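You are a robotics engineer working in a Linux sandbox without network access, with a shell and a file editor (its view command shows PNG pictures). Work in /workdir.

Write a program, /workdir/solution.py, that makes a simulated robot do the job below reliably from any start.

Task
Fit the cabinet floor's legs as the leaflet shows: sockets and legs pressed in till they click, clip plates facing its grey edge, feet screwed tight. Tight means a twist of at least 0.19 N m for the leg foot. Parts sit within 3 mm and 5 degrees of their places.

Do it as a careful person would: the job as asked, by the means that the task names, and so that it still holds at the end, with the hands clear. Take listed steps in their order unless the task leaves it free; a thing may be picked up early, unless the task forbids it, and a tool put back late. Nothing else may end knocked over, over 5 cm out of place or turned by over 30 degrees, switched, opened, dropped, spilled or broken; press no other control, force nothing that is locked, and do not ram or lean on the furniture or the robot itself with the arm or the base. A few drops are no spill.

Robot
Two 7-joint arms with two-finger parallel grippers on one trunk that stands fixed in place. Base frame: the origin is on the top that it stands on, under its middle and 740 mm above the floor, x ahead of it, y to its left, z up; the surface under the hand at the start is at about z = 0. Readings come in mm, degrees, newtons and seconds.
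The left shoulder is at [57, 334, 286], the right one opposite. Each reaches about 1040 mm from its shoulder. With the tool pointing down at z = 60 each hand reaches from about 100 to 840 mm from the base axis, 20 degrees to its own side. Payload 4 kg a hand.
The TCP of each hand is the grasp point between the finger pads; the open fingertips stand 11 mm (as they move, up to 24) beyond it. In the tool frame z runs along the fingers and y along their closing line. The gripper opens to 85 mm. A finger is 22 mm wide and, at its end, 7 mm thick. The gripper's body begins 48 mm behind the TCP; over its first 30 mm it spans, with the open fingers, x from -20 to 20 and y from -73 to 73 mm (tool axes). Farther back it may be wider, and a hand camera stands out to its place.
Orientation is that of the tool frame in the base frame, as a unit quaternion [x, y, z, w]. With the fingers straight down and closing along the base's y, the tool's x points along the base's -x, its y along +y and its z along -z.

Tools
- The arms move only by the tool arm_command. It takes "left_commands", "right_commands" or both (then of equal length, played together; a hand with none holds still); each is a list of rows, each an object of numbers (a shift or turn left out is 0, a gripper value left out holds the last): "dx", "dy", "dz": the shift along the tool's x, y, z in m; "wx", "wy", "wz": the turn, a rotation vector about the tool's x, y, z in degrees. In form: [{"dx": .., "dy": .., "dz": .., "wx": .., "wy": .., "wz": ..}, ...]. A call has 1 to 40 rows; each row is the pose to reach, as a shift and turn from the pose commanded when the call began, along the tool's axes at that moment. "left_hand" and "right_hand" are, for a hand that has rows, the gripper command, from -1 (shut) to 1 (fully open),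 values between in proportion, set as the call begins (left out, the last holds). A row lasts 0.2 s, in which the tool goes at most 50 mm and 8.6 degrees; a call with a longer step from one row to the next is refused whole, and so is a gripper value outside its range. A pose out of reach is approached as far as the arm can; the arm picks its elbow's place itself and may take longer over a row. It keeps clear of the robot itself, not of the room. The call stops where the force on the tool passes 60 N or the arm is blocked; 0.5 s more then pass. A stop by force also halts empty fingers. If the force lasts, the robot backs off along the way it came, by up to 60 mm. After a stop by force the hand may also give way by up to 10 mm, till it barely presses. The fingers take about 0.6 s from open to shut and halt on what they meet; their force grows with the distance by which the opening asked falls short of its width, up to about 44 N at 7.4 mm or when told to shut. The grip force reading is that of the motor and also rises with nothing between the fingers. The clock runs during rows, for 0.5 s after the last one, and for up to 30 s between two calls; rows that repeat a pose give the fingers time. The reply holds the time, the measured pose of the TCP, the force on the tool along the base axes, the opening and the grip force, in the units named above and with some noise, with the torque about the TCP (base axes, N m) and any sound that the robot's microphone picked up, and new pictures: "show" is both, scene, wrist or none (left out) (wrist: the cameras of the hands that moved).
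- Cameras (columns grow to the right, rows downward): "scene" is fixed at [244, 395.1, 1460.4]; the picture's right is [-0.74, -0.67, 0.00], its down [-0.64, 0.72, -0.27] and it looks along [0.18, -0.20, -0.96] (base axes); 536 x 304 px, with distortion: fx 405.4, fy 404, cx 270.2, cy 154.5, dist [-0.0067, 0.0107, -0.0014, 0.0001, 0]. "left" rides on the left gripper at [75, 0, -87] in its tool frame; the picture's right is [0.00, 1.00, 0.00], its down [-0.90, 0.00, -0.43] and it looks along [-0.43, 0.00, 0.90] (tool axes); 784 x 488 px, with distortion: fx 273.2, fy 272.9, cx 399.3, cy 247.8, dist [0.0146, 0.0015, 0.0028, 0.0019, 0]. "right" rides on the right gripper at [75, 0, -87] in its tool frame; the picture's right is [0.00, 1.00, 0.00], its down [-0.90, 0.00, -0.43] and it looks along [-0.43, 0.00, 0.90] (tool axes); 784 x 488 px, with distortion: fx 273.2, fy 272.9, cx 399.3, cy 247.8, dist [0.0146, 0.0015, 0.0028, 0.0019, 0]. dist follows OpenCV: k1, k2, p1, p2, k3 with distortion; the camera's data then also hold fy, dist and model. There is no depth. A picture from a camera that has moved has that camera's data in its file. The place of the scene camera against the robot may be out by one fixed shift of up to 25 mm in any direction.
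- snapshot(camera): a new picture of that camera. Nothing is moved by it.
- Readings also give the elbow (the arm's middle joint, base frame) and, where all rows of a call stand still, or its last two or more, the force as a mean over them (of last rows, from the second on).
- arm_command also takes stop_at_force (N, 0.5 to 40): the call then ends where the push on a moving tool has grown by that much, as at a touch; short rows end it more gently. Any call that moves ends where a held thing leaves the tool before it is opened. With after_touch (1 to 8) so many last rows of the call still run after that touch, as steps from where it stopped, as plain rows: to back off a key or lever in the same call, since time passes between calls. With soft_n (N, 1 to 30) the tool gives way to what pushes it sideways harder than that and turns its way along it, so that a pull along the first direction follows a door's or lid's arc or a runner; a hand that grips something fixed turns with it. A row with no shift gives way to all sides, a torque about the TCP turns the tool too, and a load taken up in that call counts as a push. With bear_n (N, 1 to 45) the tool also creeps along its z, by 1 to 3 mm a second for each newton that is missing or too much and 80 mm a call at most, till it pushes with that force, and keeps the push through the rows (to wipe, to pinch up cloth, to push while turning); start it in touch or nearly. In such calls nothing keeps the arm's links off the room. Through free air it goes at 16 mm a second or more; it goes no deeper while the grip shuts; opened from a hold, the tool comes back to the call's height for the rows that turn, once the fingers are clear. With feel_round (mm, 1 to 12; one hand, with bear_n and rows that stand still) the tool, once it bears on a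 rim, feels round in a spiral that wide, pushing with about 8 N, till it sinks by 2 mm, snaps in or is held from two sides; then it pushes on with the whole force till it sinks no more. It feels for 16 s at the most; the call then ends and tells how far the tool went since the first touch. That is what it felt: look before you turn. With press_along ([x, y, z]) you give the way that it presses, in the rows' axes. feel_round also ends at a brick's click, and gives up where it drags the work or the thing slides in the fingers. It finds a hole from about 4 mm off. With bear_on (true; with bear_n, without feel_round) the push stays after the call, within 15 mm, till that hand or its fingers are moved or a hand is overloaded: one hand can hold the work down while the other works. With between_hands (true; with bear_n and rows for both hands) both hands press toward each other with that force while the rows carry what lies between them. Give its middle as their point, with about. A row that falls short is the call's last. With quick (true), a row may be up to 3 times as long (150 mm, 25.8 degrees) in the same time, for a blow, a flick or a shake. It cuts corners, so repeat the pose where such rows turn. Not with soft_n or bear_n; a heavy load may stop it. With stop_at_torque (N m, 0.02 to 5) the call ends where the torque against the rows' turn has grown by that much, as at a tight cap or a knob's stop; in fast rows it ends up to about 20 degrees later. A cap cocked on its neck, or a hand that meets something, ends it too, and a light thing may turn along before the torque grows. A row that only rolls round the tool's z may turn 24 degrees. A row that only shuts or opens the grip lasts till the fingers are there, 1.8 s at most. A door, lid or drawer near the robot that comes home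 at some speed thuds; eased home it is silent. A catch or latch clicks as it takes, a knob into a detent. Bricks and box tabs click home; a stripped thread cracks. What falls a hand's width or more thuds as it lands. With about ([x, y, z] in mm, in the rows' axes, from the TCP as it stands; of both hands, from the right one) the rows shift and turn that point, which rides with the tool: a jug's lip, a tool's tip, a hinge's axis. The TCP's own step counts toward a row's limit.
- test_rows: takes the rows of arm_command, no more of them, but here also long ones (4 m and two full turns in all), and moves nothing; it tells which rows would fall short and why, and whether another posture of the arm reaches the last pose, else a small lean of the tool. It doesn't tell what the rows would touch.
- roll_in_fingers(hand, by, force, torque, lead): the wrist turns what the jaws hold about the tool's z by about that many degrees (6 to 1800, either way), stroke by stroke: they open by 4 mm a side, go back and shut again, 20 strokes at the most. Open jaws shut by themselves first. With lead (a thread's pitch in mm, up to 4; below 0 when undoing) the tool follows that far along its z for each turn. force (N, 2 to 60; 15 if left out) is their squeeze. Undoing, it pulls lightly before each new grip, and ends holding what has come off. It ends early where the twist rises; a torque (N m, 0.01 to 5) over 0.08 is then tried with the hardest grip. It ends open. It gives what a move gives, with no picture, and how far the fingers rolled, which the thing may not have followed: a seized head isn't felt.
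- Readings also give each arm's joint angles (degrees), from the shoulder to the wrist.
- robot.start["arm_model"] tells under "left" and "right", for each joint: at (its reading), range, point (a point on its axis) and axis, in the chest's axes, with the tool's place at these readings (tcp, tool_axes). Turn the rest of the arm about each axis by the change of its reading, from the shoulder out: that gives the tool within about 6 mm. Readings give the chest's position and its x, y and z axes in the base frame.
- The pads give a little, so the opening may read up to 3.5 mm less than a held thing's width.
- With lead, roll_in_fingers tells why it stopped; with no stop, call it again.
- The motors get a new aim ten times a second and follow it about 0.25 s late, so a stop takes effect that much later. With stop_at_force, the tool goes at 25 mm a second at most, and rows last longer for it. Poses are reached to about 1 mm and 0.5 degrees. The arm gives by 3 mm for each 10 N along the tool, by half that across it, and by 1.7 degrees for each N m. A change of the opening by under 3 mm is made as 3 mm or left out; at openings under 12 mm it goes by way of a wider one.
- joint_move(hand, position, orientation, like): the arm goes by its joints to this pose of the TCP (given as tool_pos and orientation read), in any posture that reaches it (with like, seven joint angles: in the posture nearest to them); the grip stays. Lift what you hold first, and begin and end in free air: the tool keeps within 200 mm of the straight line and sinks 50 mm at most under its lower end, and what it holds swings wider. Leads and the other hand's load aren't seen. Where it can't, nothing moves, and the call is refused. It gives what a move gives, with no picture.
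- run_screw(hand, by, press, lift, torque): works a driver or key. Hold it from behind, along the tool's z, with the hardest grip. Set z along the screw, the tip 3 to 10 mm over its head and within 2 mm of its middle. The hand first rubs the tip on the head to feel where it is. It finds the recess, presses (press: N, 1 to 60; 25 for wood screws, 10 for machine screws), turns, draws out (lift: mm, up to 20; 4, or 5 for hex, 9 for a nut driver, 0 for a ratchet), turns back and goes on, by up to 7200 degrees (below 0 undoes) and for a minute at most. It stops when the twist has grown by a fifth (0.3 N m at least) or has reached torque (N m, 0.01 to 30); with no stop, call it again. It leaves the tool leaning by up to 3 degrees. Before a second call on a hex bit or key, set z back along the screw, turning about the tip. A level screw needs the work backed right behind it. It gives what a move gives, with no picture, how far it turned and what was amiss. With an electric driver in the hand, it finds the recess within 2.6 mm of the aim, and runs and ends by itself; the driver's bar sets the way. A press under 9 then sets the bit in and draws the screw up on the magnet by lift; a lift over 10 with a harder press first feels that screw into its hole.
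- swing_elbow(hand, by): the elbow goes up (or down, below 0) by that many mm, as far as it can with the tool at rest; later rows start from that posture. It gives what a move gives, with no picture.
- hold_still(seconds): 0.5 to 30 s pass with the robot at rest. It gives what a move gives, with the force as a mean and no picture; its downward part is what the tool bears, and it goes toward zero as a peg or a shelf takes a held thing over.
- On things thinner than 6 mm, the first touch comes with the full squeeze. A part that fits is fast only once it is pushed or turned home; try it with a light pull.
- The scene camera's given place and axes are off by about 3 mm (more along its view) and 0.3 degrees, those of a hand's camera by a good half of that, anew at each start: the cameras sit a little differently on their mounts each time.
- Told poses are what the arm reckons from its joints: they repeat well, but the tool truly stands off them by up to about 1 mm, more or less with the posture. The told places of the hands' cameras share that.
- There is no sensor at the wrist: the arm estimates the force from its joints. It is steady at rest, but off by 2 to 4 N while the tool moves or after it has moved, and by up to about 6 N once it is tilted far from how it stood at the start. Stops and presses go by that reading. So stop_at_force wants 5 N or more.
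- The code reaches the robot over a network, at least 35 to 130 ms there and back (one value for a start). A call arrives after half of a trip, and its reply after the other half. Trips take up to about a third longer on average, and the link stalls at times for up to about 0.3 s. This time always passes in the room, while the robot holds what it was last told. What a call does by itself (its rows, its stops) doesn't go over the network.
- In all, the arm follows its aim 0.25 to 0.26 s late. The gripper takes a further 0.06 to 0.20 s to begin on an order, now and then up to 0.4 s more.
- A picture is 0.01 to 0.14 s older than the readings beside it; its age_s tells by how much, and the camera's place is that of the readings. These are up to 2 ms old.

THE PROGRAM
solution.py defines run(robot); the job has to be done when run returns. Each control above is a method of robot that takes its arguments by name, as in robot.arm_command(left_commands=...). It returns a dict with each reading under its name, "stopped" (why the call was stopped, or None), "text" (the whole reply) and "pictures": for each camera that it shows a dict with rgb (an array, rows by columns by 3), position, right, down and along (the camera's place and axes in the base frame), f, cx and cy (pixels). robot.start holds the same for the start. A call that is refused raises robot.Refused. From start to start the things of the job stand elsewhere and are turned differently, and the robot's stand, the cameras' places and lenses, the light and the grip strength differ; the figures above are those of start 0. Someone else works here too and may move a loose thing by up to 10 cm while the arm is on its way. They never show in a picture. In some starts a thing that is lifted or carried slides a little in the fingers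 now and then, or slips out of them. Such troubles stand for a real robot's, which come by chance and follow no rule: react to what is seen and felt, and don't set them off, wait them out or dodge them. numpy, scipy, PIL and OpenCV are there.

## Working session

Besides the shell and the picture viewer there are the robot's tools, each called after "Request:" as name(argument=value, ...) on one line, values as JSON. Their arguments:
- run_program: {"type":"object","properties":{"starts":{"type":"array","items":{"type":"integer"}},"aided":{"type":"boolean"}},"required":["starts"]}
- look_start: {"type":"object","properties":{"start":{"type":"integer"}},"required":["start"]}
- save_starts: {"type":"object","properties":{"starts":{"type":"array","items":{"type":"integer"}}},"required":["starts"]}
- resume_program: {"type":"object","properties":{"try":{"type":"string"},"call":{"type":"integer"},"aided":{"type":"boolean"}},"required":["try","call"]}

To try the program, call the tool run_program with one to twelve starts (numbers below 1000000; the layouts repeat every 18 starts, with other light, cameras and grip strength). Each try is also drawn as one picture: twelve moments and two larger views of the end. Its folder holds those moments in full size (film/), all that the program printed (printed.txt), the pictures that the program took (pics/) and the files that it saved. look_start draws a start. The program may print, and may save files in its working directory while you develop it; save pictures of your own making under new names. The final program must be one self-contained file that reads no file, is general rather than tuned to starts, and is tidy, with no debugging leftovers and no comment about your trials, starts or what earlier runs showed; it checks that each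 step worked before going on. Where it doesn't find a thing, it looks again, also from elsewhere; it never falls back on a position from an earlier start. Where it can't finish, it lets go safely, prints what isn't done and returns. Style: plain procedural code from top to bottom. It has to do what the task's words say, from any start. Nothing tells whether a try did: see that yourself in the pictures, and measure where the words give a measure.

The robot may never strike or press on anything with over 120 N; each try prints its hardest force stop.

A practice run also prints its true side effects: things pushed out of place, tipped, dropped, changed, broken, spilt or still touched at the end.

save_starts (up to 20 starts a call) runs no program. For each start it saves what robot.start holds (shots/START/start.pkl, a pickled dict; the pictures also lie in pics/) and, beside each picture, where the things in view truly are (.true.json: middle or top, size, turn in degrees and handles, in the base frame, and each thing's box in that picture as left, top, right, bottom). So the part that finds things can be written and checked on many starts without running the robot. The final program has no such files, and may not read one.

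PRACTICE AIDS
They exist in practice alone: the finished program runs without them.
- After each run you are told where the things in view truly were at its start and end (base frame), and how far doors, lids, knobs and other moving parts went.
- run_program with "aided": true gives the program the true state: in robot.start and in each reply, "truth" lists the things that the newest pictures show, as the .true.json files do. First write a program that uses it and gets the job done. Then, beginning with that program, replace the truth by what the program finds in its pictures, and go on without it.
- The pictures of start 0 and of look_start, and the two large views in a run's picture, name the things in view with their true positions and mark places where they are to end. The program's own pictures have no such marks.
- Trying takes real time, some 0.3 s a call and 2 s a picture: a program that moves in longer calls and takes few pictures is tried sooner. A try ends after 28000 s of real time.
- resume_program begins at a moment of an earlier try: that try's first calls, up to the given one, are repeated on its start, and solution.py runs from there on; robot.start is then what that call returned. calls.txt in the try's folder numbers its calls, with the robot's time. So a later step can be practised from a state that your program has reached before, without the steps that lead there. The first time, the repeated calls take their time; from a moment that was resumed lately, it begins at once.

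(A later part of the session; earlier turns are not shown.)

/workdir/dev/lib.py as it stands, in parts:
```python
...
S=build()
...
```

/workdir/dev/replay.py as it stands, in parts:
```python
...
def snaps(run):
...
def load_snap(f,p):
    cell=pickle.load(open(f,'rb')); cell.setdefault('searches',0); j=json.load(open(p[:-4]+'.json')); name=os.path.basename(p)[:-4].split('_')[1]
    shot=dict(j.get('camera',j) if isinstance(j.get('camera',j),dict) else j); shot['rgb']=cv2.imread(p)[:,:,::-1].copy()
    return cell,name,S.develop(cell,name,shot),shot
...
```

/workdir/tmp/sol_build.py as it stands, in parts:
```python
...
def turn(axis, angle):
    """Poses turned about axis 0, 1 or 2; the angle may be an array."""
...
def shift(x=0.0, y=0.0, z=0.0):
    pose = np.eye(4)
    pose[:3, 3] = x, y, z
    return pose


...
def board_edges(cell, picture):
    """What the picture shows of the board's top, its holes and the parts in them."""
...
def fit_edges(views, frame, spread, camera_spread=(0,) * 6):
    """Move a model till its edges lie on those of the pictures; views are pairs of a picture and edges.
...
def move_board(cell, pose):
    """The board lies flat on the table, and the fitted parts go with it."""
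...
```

View /workdir/tmp/o.png

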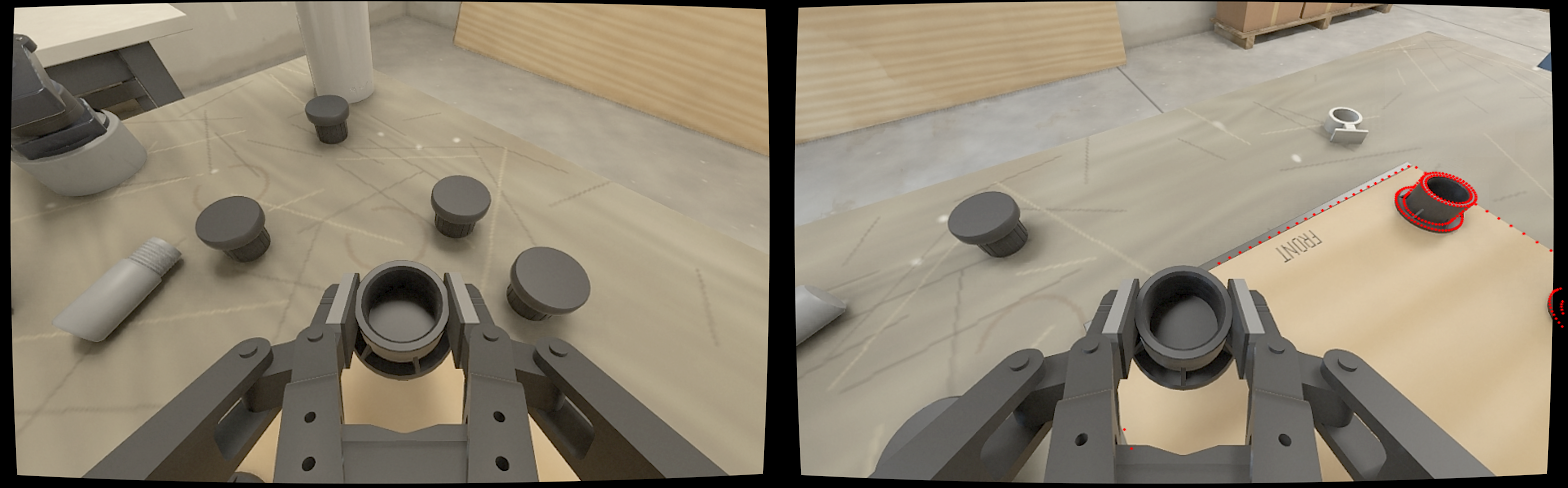

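```bash
cd /workdir && for r in 031 033 034; do grep -c "^## locate_board" runs/$r*/log.txt | awk -F: '{s+=$2-1; n++} END{print s" relocations in "n}'; done; grep -h -B1 "^## locate_board" runs/03[134]*/log.txt | grep "board \[" ; echo; grep -n "held thing left\|slipped" runs/0[23]*/log.txt runs/0[23]*/printed.txt | cut -c1-220; echo; grep -h "# board" runs/034*/log.txt | awk '{print $7}' | sort -n | awk '{a[NR]=$1} END{for(p=0;p<=20;p++) printf "%s ", a[int(1+p*(NR-1)/200)]; print "... median", a[int(NR/2)], NR}'
```

```text
1 relocations in 6
2 relocations in 12
2 relocations in 12
   # board [247.4, 149.6] -176.13 share 0.38 False
   # board [314.9, 98.7] 179.78 share 0.43 False
   # board [547.1, 34.0] 89.31 share 0.45 False
   # board [550.0, 35.2] 89.56 share 0.47 False
   # board [549.4, 36.0] 90.05 share 0.00 False

runs/020_start1/log.txt:99:54 t113 arm_c r n=3 to=[-0.0, 0.2, -74.1, 0.1, -0.0, 0.2] -> [329.6, 284.2, 116.8] F [0.4, -0.1, -0.2] Tz -0.16 gap 30.0 q [66, 60, 0, 43, 0, 77, -81]  ['stopped in row 3 (right hand): the held
runs/020_start1/log.txt:253:157 t294 arm_c r n=3 to=[-0.1, -0.0, -73.8, -0.1, 0.0, 0.1] -> [202.1, 285.5, 117.0] F [-0.3, -0.7, 1.1] Tz 0.0 gap 30.0 q [77, 53, 0, 57, 0, 69, -108]  ['stopped in row 3 (right hand): the he
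runs/020_start1/log.txt:629:379 t782 arm_c l n=4 to=[0.1, 0.2, -102.9, 0.0, -0.0, 0.1] -> [200.3, 15.1, 135.5] F [0.2, -1.5, -1.2] Tz 0.07 gap 36.0 q [65, 19, -1, 120, 1, 41, -66]  ['stopped in row 3 (left hand): the hel
runs/020_start1/log.txt:775:473 t1127 joint l  -> [243.3, -74.1, 181.7] F [0.1, -1.3, 0.6] Tz 0.11 gap 0.0 q [65, 24, -1, 102, 0, 51, -12] OFFPOSTURE[20.0, -6.0, -1.0, 123.0, -1.0, 52.0, -18.0] ['heard: thud', 'stopped (
runs/021_start0/log.txt:191:106 t214 arm_c r n=3 to=[0.1, -0.2, -60.7, 0.1, -0.1, 0.1] -> [415.0, 101.5, 106.7] F [-1.8, 0.5, -1.0] Tz 0.2 gap 30.0 q [52, 44, 2, 79, -1, 57, -109]  ['stopped in row 3 (right hand): the he
runs/021_start0/log.txt:233:133 t264 arm_c l n=3 to=[0.4, -0.1, -66.6, 0.1, -0.2, -0.0] -> [414.9, -27.2, 110.7] F [0.1, 1.2, -1.4] Tz -0.07 gap 30.0 q [44, 38, -1, 91, 1, 51, 119]  ['stopped in row 3 (left hand): the he
runs/021_start0/log.txt:507:300 t585 arm_c r n=4 to=[1.6, 0.5, -108.8, -0.0, 0.3, -0.1] -> [415.6, 101.9, 140.0] F [-0.4, 0.2, -1.0] Tz 0.24 gap 36.0 q [49, 42, -2, 76, 2, 62, 23]  ['stopped in row 3 (right hand): the he
runs/021_start0/log.txt:585:346 t671 arm_c l n=4 to=[0.1, 0.1, -107.5, -0.3, -0.3, 0.1] -> [685.8, 100.9, 132.9] F [0.8, 0.0, -0.8] Tz 0.1 gap 36.4 q [20, 58, 2, 44, -2, 78, -109]  ['stopped in row 3 (left hand): the hel
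runs/021_start12/log.txt:114:61 t145 arm_c r n=3 to=[0.0, -1.6, -66.3, -0.1, -0.0, -0.1] -> [197.1, 186.2, 115.9] F [1.3, 0.0, 1.1] Tz -0.12 gap 30.0 q [74, 41, -1, 84, 1, 55, -31]  ['stopped in row 3 (right hand): the h
runs/021_start12/log.txt:155:86 t186 arm_c r n=3 to=[-0.4, -0.4, -66.7, -0.0, 0.2, -0.1] -> [326.7, 186.7, 115.0] F [0.8, 0.0, 1.5] Tz -0.17 gap 30.0 q [63, 46, 0, 72, 0, 61, -48]  ['stopped in row 3 (right hand): the he
runs/021_start12/log.txt:199:113 t231 arm_c l n=3 to=[0.0, 0.2, -66.3, 0.1, -0.1, 0.1] -> [328.6, -85.4, 110.5] F [-0.1, -0.3, 0.2] Tz -0.14 gap 28.3 q [56, 37, -1, 93, 1, 50, 107]  ['stopped in row 3 (left hand): the he
runs/021_start12/log.txt:442:269 t536 joint r  -> [223.9, 302.0, 152.3] F [1.6, -0.7, -0.4] Tz 0.15 gap 0.0 q [74, 53, -1, 52, 0, 73, -57] OFFPOSTURE[75.0, 47.0, -1.0, 62.0, 1.0, 66.0, -37.0] ['heard: thud', 'stopped (ri
runs/021_start12/log.txt:585:344 t764 arm_c l n=4 to=[-0.3, 0.5, -102.5, 0.1, 0.1, -0.0] -> [197.5, -89.5, 135.4] F [-0.5, -0.4, -0.7] Tz -0.12 gap 36.4 q [72, 29, 0, 102, 0, 48, -86]  ['stopped in row 3 (left hand): the
runs/021_start12/log.txt:613:362 t792 arm_c l n=4 to=[-0.3, -0.2, -96.6, -0.4, 0.3, 0.0] -> [198.9, -88.7, 137.9] F [0.8, -1.8, -0.1] Tz -0.12 gap 36.4 q [71, 29, -1, 102, 0, 48, -57]  ['stopped in row 3 (left hand): the
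runs/022_start12/log.txt:55:304 t648 arm_c l n=4 to=[0.3, -0.4, -100.7, -0.6, -0.5, -0.2] -> [198.1, -85.1, 140.2] F [0.3, 0.2, -0.7] Tz -0.26 gap 35.5 q [68, 29, -6, 102, 4, 49, 119]  ['stopped in row 3 (left hand): the
runs/022_start12/log.txt:116:341 t726 arm_c r n=4 to=[0.3, -2.0, -102.9, -0.2, 0.3, 0.1] -> [199.0, 186.5, 141.5] F [-0.6, -0.2, 1.2] Tz -0.02 gap 36.4 q [74, 39, -1, 82, 0, 59, -76]  ['stopped in row 3 (right hand): the
runs/023_start10/log.txt:107:61 t146 arm_c r n=3 to=[0.2, -0.5, -72.6, -0.2, -0.2, 0.0] -> [683.9, -27.8, 115.9] F [0.5, -0.6, -1.0] Tz -0.17 gap 30.0 q [26, 64, -1, 33, 1, 82, 109]  ['stopped in row 3 (right hand): the 
runs/023_start10/log.txt:150:89 t192 arm_c l n=3 to=[-0.3, 0.6, -78.7, -0.1, -0.2, 0.0] -> [686.0, 101.3, 115.2] F [0.3, 0.9, -0.4] Tz -0.06 gap 30.0 q [21, 59, 2, 46, -2, 75, -140]  ['stopped in row 3 (left hand): the h
runs/023_start10/log.txt:193:115 t240 arm_c l n=3 to=[0.1, 0.1, -60.8, 0.2, -0.3, -0.0] -> [414.5, -27.6, 110.5] F [-0.1, 0.4, -1.1] Tz -0.13 gap 30.0 q [44, 38, -1, 91, 1, 51, 134]  ['stopped in row 3 (left hand): the h
runs/023_start10/log.txt:236:143 t290 arm_c l n=3 to=[-0.2, -0.2, -63.9, -0.0, -0.1, 0.0] -> [414.4, 101.7, 95.7] F [-0.1, 0.3, 1.4] Tz -0.17 gap 28.5 q [32, 31, 0, 108, 1, 40, -3]  ['stopped in row 3 (left hand): the he
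runs/023_start10/log.txt:521:325 t658 arm_c l n=4 to=[-0.2, -3.2, -108.7, 0.2, 0.2, -0.2] -> [683.0, 100.9, 139.3] F [-0.7, 0.9, -1.5] Tz -0.12 gap 36.9 q [19, 58, -2, 44, 1, 78, 70]  ['stopped in row 3 (left hand): the 
runs/023_start10/log.txt:576:359 t735 arm_c r n=4 to=[0.1, -0.5, -102.8, 0.0, -0.3, -0.0] -> [409.1, 103.1, 134.7] F [-0.7, -1.2, -1.1] Tz -0.07 gap 36.0 q [52, 42, 2, 77, -2, 61, -125]  ['stopped in row 3 (right hand): 
runs/023_start5/log.txt:124:65 t162 arm_c l n=3 to=[0.2, -0.0, -66.3, -0.2, 0.4, -0.0] -> [378.1, 235.3, 109.2] F [-1.0, -0.4, -2.2] Tz -0.02 gap 30.1 q [17, 21, 1, 124, -1, 34, -45]  ['stopped in row 3 (left hand): the 
runs/023_start5/log.txt:164:89 t198 arm_c l n=2 to=[-0.0, 1.0, -58.5, -0.1, 0.2, -0.0] -> [379.1, -36.1, 95.8] F [-0.6, -1.4, -0.4] Tz 0.02 gap 30.1 q [50, 37, 1, 96, -1, 47, -93]  ['stopped in row 2 (left hand): the hel
runs/023_start5/log.txt:205:115 t245 arm_c r n=3 to=[0.4, -0.4, -66.9, -0.1, -0.0, 0.5] -> [249.1, 235.5, 110.4] F [-1.0, -1.7, -0.1] Tz 0.11 gap 30.4 q [71, 49, 0, 68, 0, 63, -72]  ['stopped in row 3 (right hand): the h
runs/023_start5/log.txt:247:141 t286 arm_c r n=3 to=[0.2, 0.6, -60.0, 0.0, 0.2, -0.0] -> [250.1, -34.7, 110.5] F [-1.0, 0.4, -0.9] Tz -0.02 gap 30.4 q [55, 23, -2, 121, 2, 36, 16]  ['stopped in row 3 (right hand): the he
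runs/023_start5/log.txt:572:335 t684 arm_c l n=4 to=[0.2, 1.6, -102.8, 0.2, 0.2, 0.0] -> [249.5, -34.9, 135.9] F [-1.0, 1.7, -2.4] Tz -0.02 gap 36.5 q [62, 26, -1, 108, 1, 46, -63]  ['stopped in row 3 (left hand): the he
runs/023_start5/log.txt:624:366 t752 arm_c r n=4 to=[0.5, -0.8, -103.0, -0.1, 0.3, 0.0] -> [249.3, 234.8, 134.8] F [-1.2, 0.9, 1.9] Tz -0.26 gap 36.5 q [71, 47, -1, 67, 1, 65, -42]  ['stopped in row 3 (right hand): the h
runs/024_start18/log.txt:160:86 t202 arm_c r n=3 to=[0.4, -0.3, -66.6, -0.1, 0.6, 0.0] -> [685.3, -27.2, 109.5] F [0.0, 2.3, -1.4] Tz -0.32 gap 30.0 q [25, 65, -1, 34, 1, 81, -12]  ['stopped in row 3 (right hand): the he
runs/024_start18/log.txt:203:113 t245 arm_c r n=3 to=[0.7, -0.3, -67.0, -0.0, -0.3, 0.5] -> [415.9, 100.9, 110.6] F [0.3, 1.2, -1.6] Tz -0.08 gap 30.0 q [52, 44, 2, 79, -2, 57, -139]  ['stopped in row 3 (right hand): the
runs/024_start18/log.txt:244:139 t296 arm_c l n=3 to=[0.2, -1.0, -60.9, 0.2, -0.1, 0.1] -> [416.2, -30.0, 106.3] F [-1.2, -0.8, -1.8] Tz 0.04 gap 30.5 q [44, 39, -2, 90, 1, 51, 148]  ['stopped in row 3 (left hand): the h
runs/024_start18/log.txt:588:344 t710 arm_c r n=4 to=[-0.2, 0.2, -102.9, 0.0, -0.0, -0.0] -> [407.7, 99.4, 135.0] F [-2.2, 1.8, -2.2] Tz -0.03 gap 36.4 q [50, 42, -1, 78, 0, 60, 114]  ['stopped in row 3 (right hand): the
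runs/024_start20/log.txt:103:61 t154 arm_c l n=3 to=[-0.1, 1.3, -66.3, -0.0, -0.3, -0.0] -> [686.3, 102.0, 110.7] F [-0.4, 1.0, 0.5] Tz -0.19 gap 30.0 q [20, 59, 2, 46, -1, 75, -140]  ['stopped in row 3 (left hand): the 
runs/024_start20/log.txt:149:89 t210 arm_c r n=3 to=[-0.1, 0.2, -72.5, -0.2, -0.4, 0.0] -> [685.3, -28.1, 108.6] F [2.3, -0.3, -0.3] Tz 0.1 gap 30.0 q [25, 65, -4, 34, 4, 81, 138]  ['stopped in row 3 (right hand): the he
runs/024_start20/log.txt:189:114 t252 arm_c r n=3 to=[0.5, -0.5, -65.9, 0.1, 0.2, 0.2] -> [414.5, -28.4, 114.7] F [1.9, 1.4, -0.9] Tz -0.12 gap 30.4 q [39, 34, -2, 99, 2, 47, 18]  ['stopped in row 3 (right hand): the hel
runs/024_start20/log.txt:233:142 t300 arm_c l n=3 to=[0.0, -0.3, -60.7, -0.2, -0.2, 0.5] -> [416.3, 100.2, 111.8] F [0.5, 0.4, 0.6] Tz -0.24 gap 30.0 q [31, 30, -3, 107, 2, 43, 115]  ['stopped in row 3 (left hand): the h
runs/024_start20/log.txt:497:305 t602 arm_c l n=4 to=[-0.2, -1.5, -108.5, -0.0, 0.5, -0.0] -> [685.1, 100.5, 132.3] F [-0.2, 0.4, -0.1] Tz -0.25 gap 36.0 q [19, 58, -2, 43, 2, 78, 69]  ['stopped in row 3 (left hand): the
runs/024_start20/log.txt:545:332 t651 arm_c l n=4 to=[0.1, -0.7, -102.5, -0.2, 0.2, 0.0] -> [414.6, 100.8, 135.3] F [-0.5, 1.4, 0.5] Tz -0.29 gap 36.0 q [30, 27, -3, 106, 2, 47, 55]  ['stopped in row 3 (left hand): the h
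runs/024_start21/log.txt:106:55 t120 arm_c l n=3 to=[-0.3, -0.0, -66.6, -0.0, 0.1, 0.0] -> [378.9, 14.4, 110.1] F [1.0, 1.0, -0.1] Tz -0.19 gap 30.4 q [45, 32, 1, 102, -1, 45, -89]  ['stopped in row 3 (left hand): the he
runs/024_start21/log.txt:147:78 t155 arm_c l n=3 to=[-0.5, 0.0, -60.5, -0.1, 0.1, 0.1] -> [249.3, 14.9, 111.0] F [0.6, 0.2, -0.2] Tz -0.23 gap 30.1 q [58, 24, -1, 118, 1, 38, -60]  ['stopped in row 3 (left hand): the hel
runs/024_start21/log.txt:188:103 t193 arm_c l n=3 to=[-0.6, 1.2, -66.9, 0.4, -0.1, 0.2] -> [379.9, 285.4, 110.1] F [-0.2, 1.5, 0.3] Tz -0.22 gap 29.5 q [8, 20, 1, 126, -1, 34, -126]  ['stopped in row 3 (left hand): the h
runs/024_start21/log.txt:452:274 t512 arm_c l n=4 to=[-0.2, 0.2, -96.7, -0.1, 0.2, 0.0] -> [249.9, 16.0, 131.6] F [2.9, -0.8, 0.3] Tz -0.17 gap 36.4 q [58, 22, 0, 117, 0, 41, -59]  ['stopped in row 3 (left hand): the hel
runs/024_start21/log.txt:514:311 t584 arm_c r n=4 to=[-0.0, 1.1, -108.7, 0.3, 0.3, -0.2] -> [251.1, 285.6, 139.7] F [-1.1, 1.0, -0.9] Tz 0.1 gap 36.4 q [71, 54, -3, 51, 2, 75, 47]  ['stopped in row 3 (right hand): the he
runs/024_start21/log.txt:530:321 t599 arm_c r n=4 to=[-0.0, 0.1, -102.7, 0.2, 0.6, -0.1] -> [249.6, 285.7, 135.7] F [-0.3, 1.4, 0.0] Tz 0.03 gap 36.0 q [72, 54, -2, 52, 2, 74, 47]  ['stopped in row 3 (right hand): the he
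runs/024_start22/log.txt:105:59 t140 arm_c r n=3 to=[-0.6, -1.1, -72.3, 0.0, 0.4, 0.2] -> [248.5, 236.6, 115.5] F [0.8, -0.6, -0.2] Tz -0.12 gap 30.0 q [72, 48, 1, 68, 0, 63, -42]  ['stopped in row 3 (right hand): the he
runs/024_start22/log.txt:145:83 t179 arm_c r n=3 to=[0.6, -0.8, -66.8, 0.1, -0.2, 0.1] -> [380.7, 235.1, 116.5] F [-0.8, 1.5, 0.3] Tz -0.03 gap 30.0 q [62, 56, 3, 52, -3, 72, -149]  ['stopped in row 3 (right hand): the h
runs/024_start22/log.txt:190:110 t227 arm_c l n=3 to=[0.1, -0.4, -66.4, -0.1, 0.2, 0.1] -> [379.0, -34.0, 110.2] F [0.9, -0.5, 0.0] Tz 0.07 gap 30.0 q [49, 36, 1, 95, 0, 49, -64]  ['stopped in row 3 (left hand): the held
runs/024_start22/log.txt:230:135 t268 arm_c l n=3 to=[-0.2, 0.6, -60.6, -0.1, 0.2, -0.0] -> [249.3, -34.4, 105.5] F [0.8, -0.8, -0.5] Tz 0.0 gap 30.0 q [62, 29, 0, 110, 0, 40, -48]  ['stopped in row 3 (left hand): the he
runs/024_start22/log.txt:402:243 t476 arm_c l n=3 to=[37.5, 0.0, -65.0, 0.0, -0.0, 0.0] -> [321.6, 57.4, 126.4] F [2.3, 0.7, -0.3] Tz 0.12 gap 0.0 q [31, 40, -4, 94, -15, 72, 153]  ['stopped in row 3 (left hand): the hel
runs/024_start22/log.txt:546:331 t694 arm_c r n=3 to=[19.4, -0.0, -72.4, -0.0, 0.0, -0.0] -> [401.1, 340.4, 103.7] F [1.9, 1.5, 2.4] Tz -0.09 gap 0.0 q [60, 63, -1, 40, -6, 64, 30]  ['stopped in row 3 (right hand): the h
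runs/024_start22/log.txt:599:361 t778 arm_c l n=4 to=[-0.0, 0.9, -96.9, -0.2, 0.2, -0.0] -> [248.8, -35.5, 137.9] F [2.3, -1.0, -0.1] Tz -0.09 gap 36.5 q [62, 26, 0, 108, 0, 46, -64]  ['stopped in row 3 (left hand): the 
runs/024_start22/log.txt:652:393 t853 arm_c r n=4 to=[0.2, -0.7, -102.6, 0.2, -0.1, 0.0] -> [244.2, 233.8, 136.1] F [1.1, -0.2, 0.8] Tz -0.13 gap 36.5 q [72, 47, 0, 68, 0, 66, -101]  ['stopped in row 3 (right hand): the 
runs/024_start24/log.txt:245:141 t310 arm_c r n=3 to=[-0.0, 0.2, -60.4, -0.2, -0.1, 0.0] -> [249.3, -134.8, 105.8] F [0.2, 0.5, 0.7] Tz -0.2 gap 30.0 q [46, 16, 0, 134, 0, 30, 0]  ['stopped in row 3 (right hand): the hel
runs/024_start24/log.txt:564:341 t739 arm_c r n=4 to=[0.2, -1.3, -102.8, 0.1, 0.1, -0.1] -> [249.2, 134.9, 135.1] F [-0.1, 0.8, 2.0] Tz -0.17 gap 36.4 q [68, 36, 0, 90, 0, 54, -67]  ['stopped in row 3 (right hand): the h
runs/024_start24/log.txt:616:372 t804 arm_c l n=4 to=[-0.1, -2.3, -102.2, -0.6, -0.3, 0.2] -> [248.6, -136.6, 134.7] F [0.9, 0.4, 0.9] Tz -0.05 gap 36.4 q [66, 36, -3, 89, 3, 55, 110]  ['stopped in row 3 (left hand): the
runs/024_start25/log.txt:147:81 t163 arm_c r n=3 to=[-0.0, -0.0, 6.0, -0.0, 0.0, 0.0] -> [380.3, 239.0, 70.8] F [0.3, -0.7, 2.9] Tz 0.06 gap 27.6 q [61, 59, 1, 53, -1, 68, -90]  ['heard: snap', 'stopped in row 3 (right h
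runs/024_start25/log.txt:228:124 t258 arm_c r stop_at_=10 n=9 to=[30.3, -0.7, 30.1, 0.0, -0.3, 0.0] -> [252.6, -28.3, 77.9] F [1.0, 2.4, 1.2] Tz 0.22 gap 10.8 q [58, 57, -1, 77, 2, 91, 0]  ['stopped in row 7 (right hand)
runs/024_start25/log.txt:467:273 t551 arm_c l n=4 to=[-0.1, -0.3, -102.3, 0.2, -0.3, -0.0] -> [249.9, -38.1, 134.3] F [1.1, 0.2, 0.1] Tz -0.2 gap 36.4 q [61, 26, -2, 108, 1, 46, 116]  ['stopped in row 3 (left hand): the 
runs/024_start25/log.txt:519:304 t613 arm_c r n=4 to=[-0.3, 0.6, -102.9, -0.1, -0.4, -0.0] -> [251.4, 232.4, 142.4] F [0.6, 1.7, -1.6] Tz -0.06 gap 36.0 q [69, 46, -5, 67, 4, 66, 151]  ['stopped in row 3 (right hand): th
runs/024_start29/log.txt:88:49 t121 arm_c l stop_at_=10 n=9 to=[-0.8, 0.9, 43.3, -0.0, -0.5, -0.1] -> [684.8, 100.2, 70.3] F [0.5, 0.1, 2.0] Tz 0.17 gap 0.0 q [20, 62, -1, 48, 1, 70, 99]  ['stopped in row 9 (left hand): 
runs/024_start29/log.txt:165:92 t192 arm_c l n=3 to=[0.1, 0.2, -66.6, 0.0, -0.1, -0.0] -> [414.4, 100.9, 103.9] F [0.3, -1.4, 0.9] Tz -0.1 gap 30.4 q [31, 30, -3, 108, 3, 41, 100]  ['stopped in row 3 (left hand): the hel
runs/024_start29/log.txt:221:125 t257 arm_c l n=3 to=[0.3, -0.3, -66.6, 0.0, -0.1, 0.2] -> [414.3, -28.7, 109.4] F [-0.3, -0.3, -0.6] Tz 0.01 gap 30.1 q [44, 38, -1, 91, 1, 51, 134]  ['stopped in row 3 (left hand): the h
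runs/024_start33/log.txt:128:65 t160 arm_c l n=3 to=[-0.5, 0.7, -60.7, -0.3, 0.2, 0.0] -> [379.9, 235.4, 106.2] F [-0.5, -0.9, -2.2] Tz -0.05 gap 30.1 q [17, 22, 1, 124, 0, 34, -46]  ['stopped in row 3 (left hand): the h
runs/024_start33/log.txt:188:100 t213 arm_c l n=3 to=[0.0, 0.8, -60.1, -0.2, 0.2, -0.1] -> [380.6, -36.1, 99.3] F [-0.6, -1.0, -2.2] Tz 0.13 gap 29.5 q [51, 37, 3, 95, -2, 48, -137]  ['stopped in row 3 (left hand): the h
runs/024_start33/log.txt:233:129 t265 arm_c r n=3 to=[-0.1, -0.6, -66.6, 0.0, -0.0, 0.2] -> [251.5, 235.4, 109.4] F [0.1, 0.2, -2.9] Tz -0.07 gap 30.1 q [72, 49, 2, 68, -2, 63, -116]  ['stopped in row 3 (right hand): the
runs/024_start33/log.txt:276:157 t318 arm_c l n=3 to=[-0.1, -0.1, -60.7, -0.3, 0.2, -0.0] -> [249.6, -36.0, 106.6] F [-1.6, -0.3, -1.4] Tz 0.15 gap 30.1 q [63, 29, 1, 110, -1, 41, -61]  ['stopped in row 3 (left hand): th
runs/024_start33/log.txt:293:167 t338 joint l  -> [468.7, -174.7, 117.9] F [-0.7, -2.6, -2.4] Tz 0.49 gap 0.0 q [63, 48, -6, 84, 58, 46, -35] OFFPOSTURE[69.0, 47.0, -1.0, 90.0, 63.0, 47.0, -31.0] ['stopped (left hand): t
< truncated lines 77-182 >
... Tz 0.05 gap 0.0 q [-47, 18, 1, 131, 3, 45, 8] OFFPOSTURE[9.0, 18.0, 0.0, 134.0, -3.0, 43.0, -6.0] ['stopped (left hand): the he
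runs/033_start52/log.txt:290:148 t299 arm_c r n=3 to=[0.3, 0.0, -66.5, -0.2, 0.2, 0.1] -> [249.0, 284.5, 109.9] F [-0.4, -1.0, 0.4] Tz -0.01 gap 30.0 q [72, 55, -2, 54, 2, 70, 61]  ['stopped in row 3 (right hand): the he
runs/033_start52/log.txt:463:246 t498 joint r  -> [411.7, -187.2, 130.9] F [-1.0, -1.2, -1.6] Tz -0.09 gap 0.0 q [12, 32, -1, 102, -12, 61, -13] OFFPOSTURE[41.0, 34.0, -1.0, 85.0, -20.0, 64.0, -30.0] ['stopped (right han
runs/033_start52/log.txt:627:332 t668 arm_c l n=4 to=[-0.2, -0.4, -96.7, 0.0, -0.3, 0.0] -> [248.9, 15.3, 131.7] F [-1.0, -0.4, 1.8] Tz 0.08 gap 36.0 q [55, 22, -5, 116, 3, 42, 118]  ['stopped in row 3 (left hand): the h
runs/033_start55/log.txt:178:87 t206 arm_c l n=2 to=[0.5, 0.6, -59.6, 0.1, -0.1, 0.1] -> [329.1, 285.9, 103.6] F [0.3, 0.4, 1.2] Tz -0.04 gap 29.5 q [12, 17, 3, 135, -1, 29, -38]  ['stopped in row 2 (left hand): the held
runs/033_start55/log.txt:271:140 t308 arm_c r n=3 to=[-0.3, -0.0, -66.6, 0.1, 0.5, -0.1] -> [199.8, 285.4, 110.7] F [-0.1, -0.9, -0.2] Tz 0.0 gap 30.0 q [77, 53, 0, 58, 0, 68, -47]  ['stopped in row 3 (right hand): the h
runs/033_start55/log.txt:548:295 t617 arm_c l n=4 to=[-0.6, 0.4, -96.8, -0.3, 0.2, 0.1] -> [198.1, 15.7, 131.6] F [0.3, 0.6, -0.2] Tz 0.04 gap 36.4 q [67, 19, 1, 121, 0, 39, -66]  ['stopped in row 3 (left hand): the held
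runs/033_start55/log.txt:605:326 t681 arm_c r n=4 to=[0.0, -0.0, 6.0, -0.0, 0.0, -0.0] -> [198.5, 286.1, 88.4] F [0.2, -3.6, 3.6] Tz -0.03 gap 34.0 q [76, 55, -3, 59, 3, 66, 146]  ['stopped in row 4 (right hand): the hel
runs/033_start55/log.txt:620:337 t698 arm_c r n=4 to=[-1.2, 1.6, -108.1, 0.0, -0.4, 0.0] -> [199.5, 287.0, 140.1] F [0.4, -0.5, -0.1] Tz -0.03 gap 36.4 q [76, 52, -4, 56, 4, 72, 146]  ['stopped in row 3 (right hand): the
runs/033_start55/log.txt:639:350 t724 arm_c r n=4 to=[1.7, 0.1, -109.0, 0.0, 0.3, -0.1] -> [200.2, 286.7, 141.3] F [0.9, -0.9, -0.4] Tz -0.01 gap 36.4 q [77, 52, -1, 56, 1, 72, 12]  ['stopped in row 3 (right hand): the h
runs/033_start55/log.txt:673:372 t763 arm_c r n=4 to=[-0.1, -0.7, -108.2, 0.1, 0.2, -0.1] -> [201.2, 285.2, 133.7] F [1.4, -0.4, -1.3] Tz -0.01 gap 36.0 q [77, 52, -1, 56, 1, 72, -78]  ['stopped in row 3 (right hand): th
runs/033_start55/log.txt:690:383 t780 arm_c r n=4 to=[0.5, -1.2, -108.8, -0.0, 0.2, -0.4] -> [198.5, 285.6, 140.1] F [0.9, -0.7, 0.0] Tz -0.13 gap 36.0 q [77, 52, 0, 56, 0, 72, -62]  ['stopped in row 3 (right hand): the 
runs/033_start55/log.txt:705:392 t796 arm_c r n=3 to=[0.0, 0.0, 6.0, 0.0, -0.0, -0.0] -> [197.7, 285.4, 88.6] F [0.5, -2.5, 2.8] Tz -0.07 gap 32.9 q [77, 55, -1, 59, 1, 66, -33]  ['stopped in row 2 (right hand): the held
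runs/033_start55/log.txt:719:402 t815 arm_c r n=4 to=[0.0, -0.0, 6.0, -0.0, -0.0, -0.0] -> [198.0, 285.2, 88.3] F [-0.2, -1.9, 0.3] Tz 0.04 gap 36.0 q [78, 55, 2, 60, -2, 66, -121]  ['stopped in row 1 (right hand): the h
runs/033_start55/log.txt:735:414 t838 arm_c r n=4 to=[0.6, -1.4, -108.3, -0.3, 0.5, 0.2] -> [197.5, 284.8, 139.5] F [0.3, -0.7, -1.0] Tz -0.03 gap 36.8 q [77, 52, -1, 57, 1, 71, -48]  ['stopped in row 3 (right hand): the
runs/033_start55/log.txt:783:444 t890 arm_c r n=4 to=[0.2, -0.3, -102.9, 0.1, -0.3, 0.0] -> [198.1, 283.7, 135.6] F [0.6, -1.0, -0.9] Tz -0.17 gap 36.4 q [77, 52, 0, 57, -1, 71, -106]  ['stopped in row 3 (right hand): th
runs/033_start55/log.txt:799:454 t906 arm_c r n=4 to=[-0.0, -1.0, -102.6, -0.0, -0.1, -0.0] -> [197.3, 284.8, 141.3] F [0.1, -1.1, 0.2] Tz 0.01 gap 36.4 q [78, 52, 1, 56, -1, 72, -106]  ['stopped in row 3 (right hand): t
runs/033_start55/log.txt:814:463 t924 arm_c r n=3 to=[-0.0, -0.0, 6.0, 0.0, -0.0, 0.0] -> [196.2, 286.0, 88.4] F [-0.9, -0.5, 1.5] Tz 0.04 gap 36.0 q [77, 55, -1, 60, 1, 66, -48]  ['stopped in row 3 (right hand): the hel
runs/033_start55/log.txt:815:464 t925 arm_c r n=3 to=[0.4, 0.3, -85.0, 0.0, -0.0, 0.0] -> [196.2, 285.2, 131.4] F [0.4, -0.6, -0.4] Tz -0.06 gap 36.0 q [77, 52, -1, 57, 1, 71, -48]  ['stopped in row 2 (right hand): the h
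runs/033_start55/log.txt:862:495 t979 arm_c r n=4 to=[-0.2, -0.9, -102.6, -0.2, -0.2, 0.0] -> [194.9, 283.5, 136.2] F [0.9, -0.8, -1.2] Tz -0.04 gap 36.4 q [89, 53, 29, 58, -24, 74, -94]  ['stopped in row 3 (right hand):
runs/033_start55/log.txt:894:515 t1013 arm_c r n=4 to=[-1.1, -1.0, -103.1, 0.1, -0.4, -0.0] -> [194.2, 282.6, 129.6] F [0.0, -0.4, -0.6] Tz -0.1 gap 36.4 q [79, 52, 3, 58, -2, 70, -150]  ['stopped in row 3 (right hand): 
runs/033_start56/log.txt:122:65 t153 arm_c r n=3 to=[-0.0, 1.3, -78.4, -0.0, -0.4, -0.0] -> [687.8, -27.6, 121.7] F [1.1, 0.7, -0.5] Tz -0.14 gap 29.9 q [26, 65, 0, 30, 1, 84, 109]  ['stopped in row 3 (right hand): the h
runs/033_start56/log.txt:169:92 t198 arm_c l n=3 to=[-0.0, 0.3, -66.8, -0.3, -0.2, -0.0] -> [685.8, 100.8, 109.7] F [-1.6, -1.0, -1.8] Tz -0.02 gap 29.9 q [20, 59, 1, 46, -1, 74, -95]  ['stopped in row 3 (left hand): the
runs/033_start56/log.txt:213:116 t239 arm_c l n=3 to=[-0.1, 0.5, -61.1, 0.0, 0.3, -0.0] -> [414.8, -28.6, 110.4] F [0.5, -0.2, -1.3] Tz 0.03 gap 29.9 q [46, 38, 1, 91, -1, 51, -30]  ['stopped in row 3 (left hand): the he
runs/033_start56/log.txt:262:144 t292 arm_c l n=3 to=[-0.4, 0.4, -66.5, 0.2, 0.3, 0.6] -> [415.7, 100.4, 114.6] F [0.2, -0.2, -2.5] Tz 0.06 gap 29.9 q [33, 30, 0, 107, 1, 44, -63]  ['stopped in row 3 (left hand): the hel
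runs/033_start56/log.txt:594:322 t642 arm_c l n=4 to=[-0.1, -1.5, -103.8, -0.2, 0.2, -0.1] -> [686.0, 99.8, 141.4] F [0.6, -0.2, -1.7] Tz 0.11 gap 36.0 q [19, 58, -2, 42, 2, 80, 69]  ['stopped in row 3 (left hand): the h
runs/033_start56/log.txt:649:351 t699 arm_c l n=4 to=[0.1, -0.2, -101.2, 0.1, 0.1, 0.2] -> [415.4, 100.8, 135.3] F [0.1, -1.2, -2.2] Tz 0.07 gap 36.4 q [30, 27, -3, 106, 2, 47, 56]  ['stopped in row 3 (left hand): the he
runs/034_start57/log.txt:100:53 t112 arm_c l n=3 to=[-0.3, 0.5, -65.9, 0.0, 0.0, -0.0] -> [378.3, 15.2, 97.2] F [2.2, 1.5, 0.5] Tz -0.1 gap 30.4 q [45, 34, 0, 104, 0, 43, -134]  ['stopped in row 3 (left hand): the held t
runs/034_start57/log.txt:238:127 t235 arm_c r n=3 to=[-0.4, -0.2, -66.7, -0.1, -0.2, 0.3] -> [249.0, 284.9, 111.0] F [-0.7, -1.8, -0.5] Tz 0.02 gap 30.4 q [73, 55, 1, 54, -1, 70, -147]  ['stopped in row 3 (right hand): t
runs/034_start58/log.txt:157:81 t173 arm_c r n=3 to=[-0.2, -0.8, -66.7, 0.1, 0.1, -0.0] -> [249.6, 235.1, 110.3] F [-1.0, -1.9, -0.9] Tz 0.06 gap 29.9 q [72, 49, 0, 68, 0, 63, -101]  ['stopped in row 3 (right hand): the 
runs/034_start58/log.txt:206:108 t220 arm_c l n=3 to=[0.1, 3.5, -65.3, -0.4, 0.1, 0.0] -> [379.6, -37.9, 114.9] F [-0.2, 0.7, -0.4] Tz -0.11 gap 30.8 q [50, 36, 1, 94, -1, 50, -78]  ['stopped in row 3 (left hand): the he
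runs/034_start58/log.txt:252:134 t264 arm_c l n=3 to=[-0.4, 0.9, -66.3, 0.0, 0.0, -0.0] -> [249.4, -35.9, 109.8] F [-1.5, -0.3, -1.8] Tz 0.06 gap 29.9 q [63, 29, 1, 110, -1, 42, -91]  ['stopped in row 3 (left hand): the 
runs/034_start59/log.txt:99:53 t109 arm_c r n=3 to=[-0.4, -0.2, -66.9, 0.1, -0.1, 0.1] -> [378.7, 235.9, 105.1] F [0.2, -0.9, -0.6] Tz 0.0 gap 30.0 q [61, 57, 2, 52, -2, 71, -105]  ['stopped in row 3 (right hand): the he
runs/034_start60/log.txt:136:67 t167 arm_c r n=3 to=[-0.0, -0.1, -66.7, 0.0, -0.0, 0.0] -> [379.1, 135.4, 116.7] F [-1.2, 5.4, -1.7] Tz -0.2 gap 30.0 q [55, 44, 0, 77, 0, 59, 35]  ['stopped in row 3 (right hand): the hel
runs/034_start60/log.txt:181:91 t204 arm_c r n=3 to=[0.2, 1.6, -60.8, -0.3, -0.1, -0.0] -> [250.1, 136.0, 106.0] F [-0.9, 4.4, -1.4] Tz -0.12 gap 30.4 q [67, 38, -1, 91, 1, 50, 67]  ['stopped in row 3 (right hand): the h
runs/034_start60/log.txt:226:114 t240 arm_c r n=3 to=[-0.3, 1.9, -60.6, -0.4, -0.0, 0.0] -> [380.2, -134.3, 111.1] F [-0.6, 2.8, -1.5] Tz -0.16 gap 29.6 q [29, 25, -3, 116, 2, 38, 86]  ['stopped in row 3 (right hand): th
runs/034_start60/log.txt:272:139 t285 arm_c r n=3 to=[0.2, -0.0, -60.6, -0.2, 0.0, -0.0] -> [249.2, -134.0, 105.9] F [-1.0, 3.5, -1.4] Tz -0.16 gap 30.0 q [44, 16, -3, 134, 2, 29, 12]  ['stopped in row 3 (right hand): th
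runs/034_start62/log.txt:119:61 t140 arm_c l n=3 to=[0.7, 0.2, -66.6, -0.1, -0.3, -0.0] -> [378.4, 65.1, 104.1] F [0.2, -1.0, 0.3] Tz -0.11 gap 30.4 q [40, 30, 0, 110, 0, 41, 140]  ['stopped in row 3 (left hand): the hel
runs/034_start62/log.txt:173:90 t189 arm_c l n=3 to=[-0.4, 0.2, -66.5, -0.2, 0.3, 0.1] -> [377.5, 336.0, 109.9] F [1.1, -1.0, -0.5] Tz 0.01 gap 30.0 q [-2, 20, -1, 127, 0, 33, -14]  ['stopped in row 3 (left hand): the he
runs/034_start62/log.txt:222:119 t236 arm_c r n=3 to=[-0.7, 0.3, -72.9, -0.2, -0.1, -0.1] -> [250.4, 336.2, 115.8] F [1.4, 0.8, -0.7] Tz -0.08 gap 29.6 q [73, 65, -3, 33, 3, 82, 135]  ['stopped in row 3 (right hand): the
runs/034_start62/log.txt:639:340 t666 joint r  -> [144.3, 197.2, 143.7] F [-1.3, 1.5, 0.8] Tz 0.01 gap 0.0 q [75, 41, -2, 78, -7, 64, -63] OFFPOSTURE[75.0, 43.0, -1.0, 72.0, -6.0, 65.0, -81.0] ['stopped (right hand): the
runs/034_start63/log.txt:112:60 t136 arm_c l n=3 to=[-0.0, 0.0, -66.8, 0.1, -0.3, -0.1] -> [378.5, 65.1, 115.8] F [-0.9, -0.2, -1.3] Tz -0.16 gap 30.1 q [36, 28, -4, 109, 3, 42, 107]  ['stopped in row 3 (left hand): the 
runs/034_start63/log.txt:157:83 t171 arm_c l n=3 to=[-0.7, -0.2, -60.7, 0.0, 0.2, 0.0] -> [379.0, 335.5, 106.4] F [-1.4, 1.5, 0.3] Tz -0.14 gap 30.1 q [-3, 21, -2, 126, 1, 33, 105]  ['stopped in row 3 (left hand): the he
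runs/034_start63/log.txt:225:121 t232 arm_c l n=3 to=[-0.0, -0.4, -60.7, -0.0, 0.1, 0.0] -> [249.8, 64.9, 107.0] F [-0.9, 2.1, -1.5] Tz -0.11 gap 30.1 q [50, 21, -5, 125, 3, 33, 78]  ['stopped in row 3 (left hand): the h
runs/034_start63/log.txt:276:152 t290 arm_c r n=3 to=[0.8, -0.3, -78.5, -0.1, 0.5, 0.1] -> [249.5, 337.0, 119.6] F [0.3, 0.9, -0.7] Tz -0.19 gap 30.1 q [74, 64, -2, 33, 2, 82, 0]  ['stopped in row 3 (right hand): the hel
runs/034_start64/log.txt:157:81 t185 arm_c l n=3 to=[-0.1, 0.1, -66.7, -0.2, -0.1, 0.0] -> [684.6, 98.0, 110.2] F [1.2, 0.0, -2.8] Tz -0.17 gap 29.9 q [21, 59, 2, 46, -1, 75, -109]  ['stopped in row 3 (left hand): the he
runs/034_start64/log.txt:206:108 t233 arm_c l n=3 to=[-0.8, -0.7, -66.5, 0.2, -0.2, -0.3] -> [415.0, -28.9, 109.1] F [-1.4, -0.3, -1.2] Tz 0.1 gap 29.9 q [44, 38, -1, 91, 1, 51, 134]  ['stopped in row 3 (left hand): the 
runs/034_start64/log.txt:279:147 t320 arm_c l n=3 to=[0.7, -0.3, -65.9, 0.1, 0.3, 0.1] -> [415.1, 100.6, 115.0] F [-0.7, -0.9, -1.5] Tz 0.01 gap 30.4 q [32, 29, -1, 107, 1, 43, -3]  ['stopped in row 3 (left hand): the he
runs/034_start64/log.txt:644:349 t742 arm_c r n=4 to=[0.4, 0.1, -94.8, 0.3, 0.0, 0.0] -> [414.5, 100.9, 133.3] F [0.6, 0.9, 1.2] Tz -0.06 gap 36.4 q [51, 42, 1, 77, -1, 60, -81]  ['stopped in row 3 (right hand): the held
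runs/034_start65/log.txt:114:61 t139 arm_c l n=3 to=[0.1, 0.3, -66.8, -0.2, -0.2, 0.1] -> [686.0, 102.4, 110.4] F [1.0, 0.8, -0.1] Tz 0.05 gap 30.0 q [20, 59, 1, 46, -1, 75, -109]  ['stopped in row 3 (left hand): the hel
runs/034_start65/log.txt:160:85 t173 arm_c l n=3 to=[-0.3, 0.8, -66.6, -0.0, -0.0, -0.0] -> [415.3, -28.0, 110.1] F [0.8, 1.2, -0.5] Tz -0.08 gap 30.0 q [46, 38, 1, 91, -1, 51, -89]  ['stopped in row 3 (left hand): the h
runs/034_start65/log.txt:208:112 t219 arm_c r n=3 to=[-0.1, -0.5, -72.6, 0.2, -0.4, -0.0] -> [685.0, -28.8, 115.3] F [-0.4, -0.2, 1.1] Tz -0.22 gap 30.0 q [26, 64, 1, 33, -1, 82, -130]  ['stopped in row 3 (right hand): t
runs/034_start65/log.txt:241:128 t249 joint r  -> [695.8, 204.5, 237.2] F [1.1, 0.7, 0.5] Tz 0.07 gap 0.0 q [26, 54, 0, 67, 95, -40, -16]  ['heard: thud', 'stopped (right hand): the held thing left the tool; the commande
runs/034_start66/log.txt:155:81 t175 arm_c r n=3 to=[-0.2, -0.7, -66.3, -0.0, 0.3, 0.0] -> [328.2, 186.3, 109.9] F [-0.8, 0.3, -2.8] Tz -0.03 gap 30.0 q [63, 47, 1, 72, -1, 61, -47]  ['stopped in row 3 (right hand): the 
runs/034_start66/log.txt:251:133 t262 arm_c l n=3 to=[-0.4, 0.3, -66.5, 0.1, 0.5, 0.0] -> [199.3, -84.5, 110.1] F [-0.1, -0.3, -0.6] Tz -0.08 gap 30.0 q [73, 31, 2, 105, -1, 44, -86]  ['stopped in row 3 (left hand): the 
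runs/034_start67/log.txt:167:82 t167 arm_c l n=3 to=[0.1, 0.5, -60.6, 0.2, -0.4, -0.1] -> [378.7, 335.1, 110.9] F [1.2, 0.9, -3.5] Tz -0.17 gap 29.9 q [-2, 20, -1, 127, 1, 33, 135]  ['stopped in row 3 (left hand): the he
runs/034_start67/log.txt:213:106 t208 arm_c l n=3 to=[-0.2, 1.0, -60.6, 0.0, 0.3, -0.1] -> [248.7, 64.5, 106.2] F [1.2, 0.5, -3.5] Tz -0.13 gap 29.9 q [54, 21, 0, 126, 0, 33, -40]  ['stopped in row 3 (left hand): the hel
runs/034_start67/log.txt:262:135 t258 arm_c r n=3 to=[-0.0, -0.4, -67.1, 0.2, 0.1, -0.1] -> [249.4, 334.8, 117.3] F [1.0, 0.0, 0.0] Tz -0.28 gap 29.9 q [74, 64, -2, 34, 1, 82, -75]  ['stopped in row 3 (right hand): the h
runs/034_start73/log.txt:115:59 t142 arm_c l n=3 to=[-0.4, -0.1, -60.7, -0.0, 0.0, -0.1] -> [328.6, 14.8, 105.7] F [0.5, 5.2, -2.9] Tz -0.07 gap 29.9 q [50, 29, 0, 110, 0, 41, 101]  ['stopped in row 3 (left hand): the he
runs/034_start73/log.txt:204:105 t216 arm_c l n=3 to=[-0.3, 0.7, -60.8, 0.0, 0.2, 0.0] -> [198.3, 15.4, 105.9] F [0.0, 3.4, -2.1] Tz 0.09 gap 29.9 q [66, 23, 0, 122, 0, 35, -52]  ['stopped in row 3 (left hand): the held 
runs/034_start73/log.txt:256:137 t278 arm_c r n=3 to=[-0.6, 0.3, -72.4, 0.1, -0.1, -0.0] -> [197.9, 285.0, 115.5] F [0.3, -1.7, -0.2] Tz -0.01 gap 26.0 q [77, 53, -1, 58, 0, 68, -107]  ['stopped in row 3 (right hand): th
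runs/020_start1/printed.txt:1:a foot slipped out of the fingers
runs/021_start12/printed.txt:1:a clip slipped out of the fingers
runs/024_start22/printed.txt:1:a leg slipped out of the fingers
runs/024_start22/printed.txt:2:a clip slipped out of the fingers
runs/024_start25/printed.txt:1:a socket slipped out of the fingers
runs/024_start25/printed.txt:2:a socket slipped out of the fingers
runs/024_start29/printed.txt:1:a socket slipped out of the fingers
runs/024_start33/printed.txt:1:a leg slipped out of the fingers
runs/030_start26/printed.txt:1:a leg slipped out of the fingers
runs/030_start26/printed.txt:2:a clip slipped out of the fingers
runs/030_start31/printed.txt:1:a socket slipped out of the fingers
runs/030_start32/printed.txt:1:a leg slipped out of the fingers
runs/030_start34/printed.txt:1:a socket slipped out of the fingers
runs/030_start34/printed.txt:2:a leg slipped out of the fingers
runs/031_start37/printed.txt:1:a socket slipped out of the fingers
runs/031_start39/printed.txt:1:a foot slipped out of the fingers
runs/031_start53/printed.txt:1:a clip slipped out of the fingers
runs/033_start52/printed.txt:1:a socket slipped out of the fingers
runs/033_start52/printed.txt:2:a leg slipped out of the fingers
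runs/034_start62/printed.txt:1:a foot slipped out of the fingers
runs/034_start65/printed.txt:1:a socket slipped out of the fingers

0.00 0.00 0.47 0.63 0.65 0.65 0.66 0.67 0.67 0.67 0.67 0.67 0.68 0.68 0.68 0.68 0.68 0.68 0.69 0.69 0.69 ... median 0.75 411
```

```bash
cd /workdir && cat > tmp/r18.py <<'E'
exec(open('/workdir/dev/replay.py').read())
from multiprocessing import Pool
def job(a):
    run,n,f,p,c=a
    cell,name,pic,shot=load_snap(f,p); rng=np.random.default_rng(n); b=cell['board'].copy(); out=[]
    def share():
        e=S.board_edges(cell,pic)
        return len(e),S.fit_edges([(pic,e)],cell['board'],(3,3,0.7,0,0,1),(0,0,0,0.1,0.1,0.1))[2]
    out.append(share())
    for d in (20,40,80):
        a=rng.uniform(0,6.28); S.move_board(cell,shift(d*np.cos(a),d*np.sin(a))@b@turn(2,rng.uniform(-8,8))); out.append(share())
    return run,n,c[0],out
jobs=[(os.path.basename(d),)+s for d in sorted(glob.glob('/workdir/runs/03[34]*')) for s in snaps(os.path.basename(d)) if s[3][0].startswith('put_down') and 'check_hold' in s[3][1]]
R=Pool(8).map(job,jobs)
good=np.array([r[3][0] for r in R]); print(len(R)); print('edges',np.percentile(good[:,0],[0,1,2,5,10,50])); print('share',np.percentile(good[:,1],[0,1,2,5,10,50]))
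for k in (1,2,3):
    w=np.array([r[3][k] for r in R]); print(k,np.percentile(w[:,1],[50,75,90,95,99,100]).round(2))
for r in sorted(R,key=lambda r:r[3][0][1])[:8]: print(r[:3],r[3][0])
for r in sorted(R,key=lambda r:r[3][0][0])[:8]: print(r[:3],r[3][0])
E
nproc; OMP_NUM_THREADS=1 python3 tmp/r18.py
```

```text
2
353
edges [  0.    67.04  71.    83.6  104.4  497.  ]
share [0.         0.51862611 0.63137671 0.66529282 0.6827287  0.74074074]
1 [0.32 0.4  0.5  0.57 0.7  0.76]
2 [0.2  0.25 0.3  0.35 0.42 0.57]
3 [0.11 0.16 0.22 0.25 0.36 0.5 ]
('034_start65', 127, 'put_down right socket [1]') (0, 0.0)
('033_start46', 383, 'put_down right foot [0, 2, 3]') (520, 0.45384615384615384)
('033_start43', 206, 'put_down right leg [0, 1]') (96, 0.4583333333333333)
('034_start64', 121, 'put_down left socket [1]') (231, 0.4675324675324675)
('033_start43', 200, 'put_down right leg [0, 1]') (76, 0.5657894736842105)
('033_start48', 241, 'put_down right leg [1]') (598, 0.6220735785953178)
('033_start42', 307, 'put_down right clip [0, 1]') (895, 0.6290502793296089)
('034_start58', 172, 'put_down right leg [0, 1, 2]') (428, 0.6308411214953271)
('034_start65', 127, 'put_down right socket [1]') (0, 0.0)
('033_start52', 45, 'put_down left socket [0, 1, 2, 3]') (62, 0.9193548387096774)
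('034_start59', 40, 'put_down right socket [0, 1, 2, 3]') (64, 0.921875)
('034_start67', 94, 'put_down left socket [0, 1]') (66, 0.9848484848484849)
('034_start73', 120, 'put_down left socket [0]') (68, 1.0)
('034_start73', 93, 'put_down left socket [0, 1]') (69, 1.0)
('033_start45', 104, 'put_down left socket [0, 1]') (71, 1.0)
('033_start51', 98, 'put_down left socket [1, 3]') (71, 0.9859154929577465)
```

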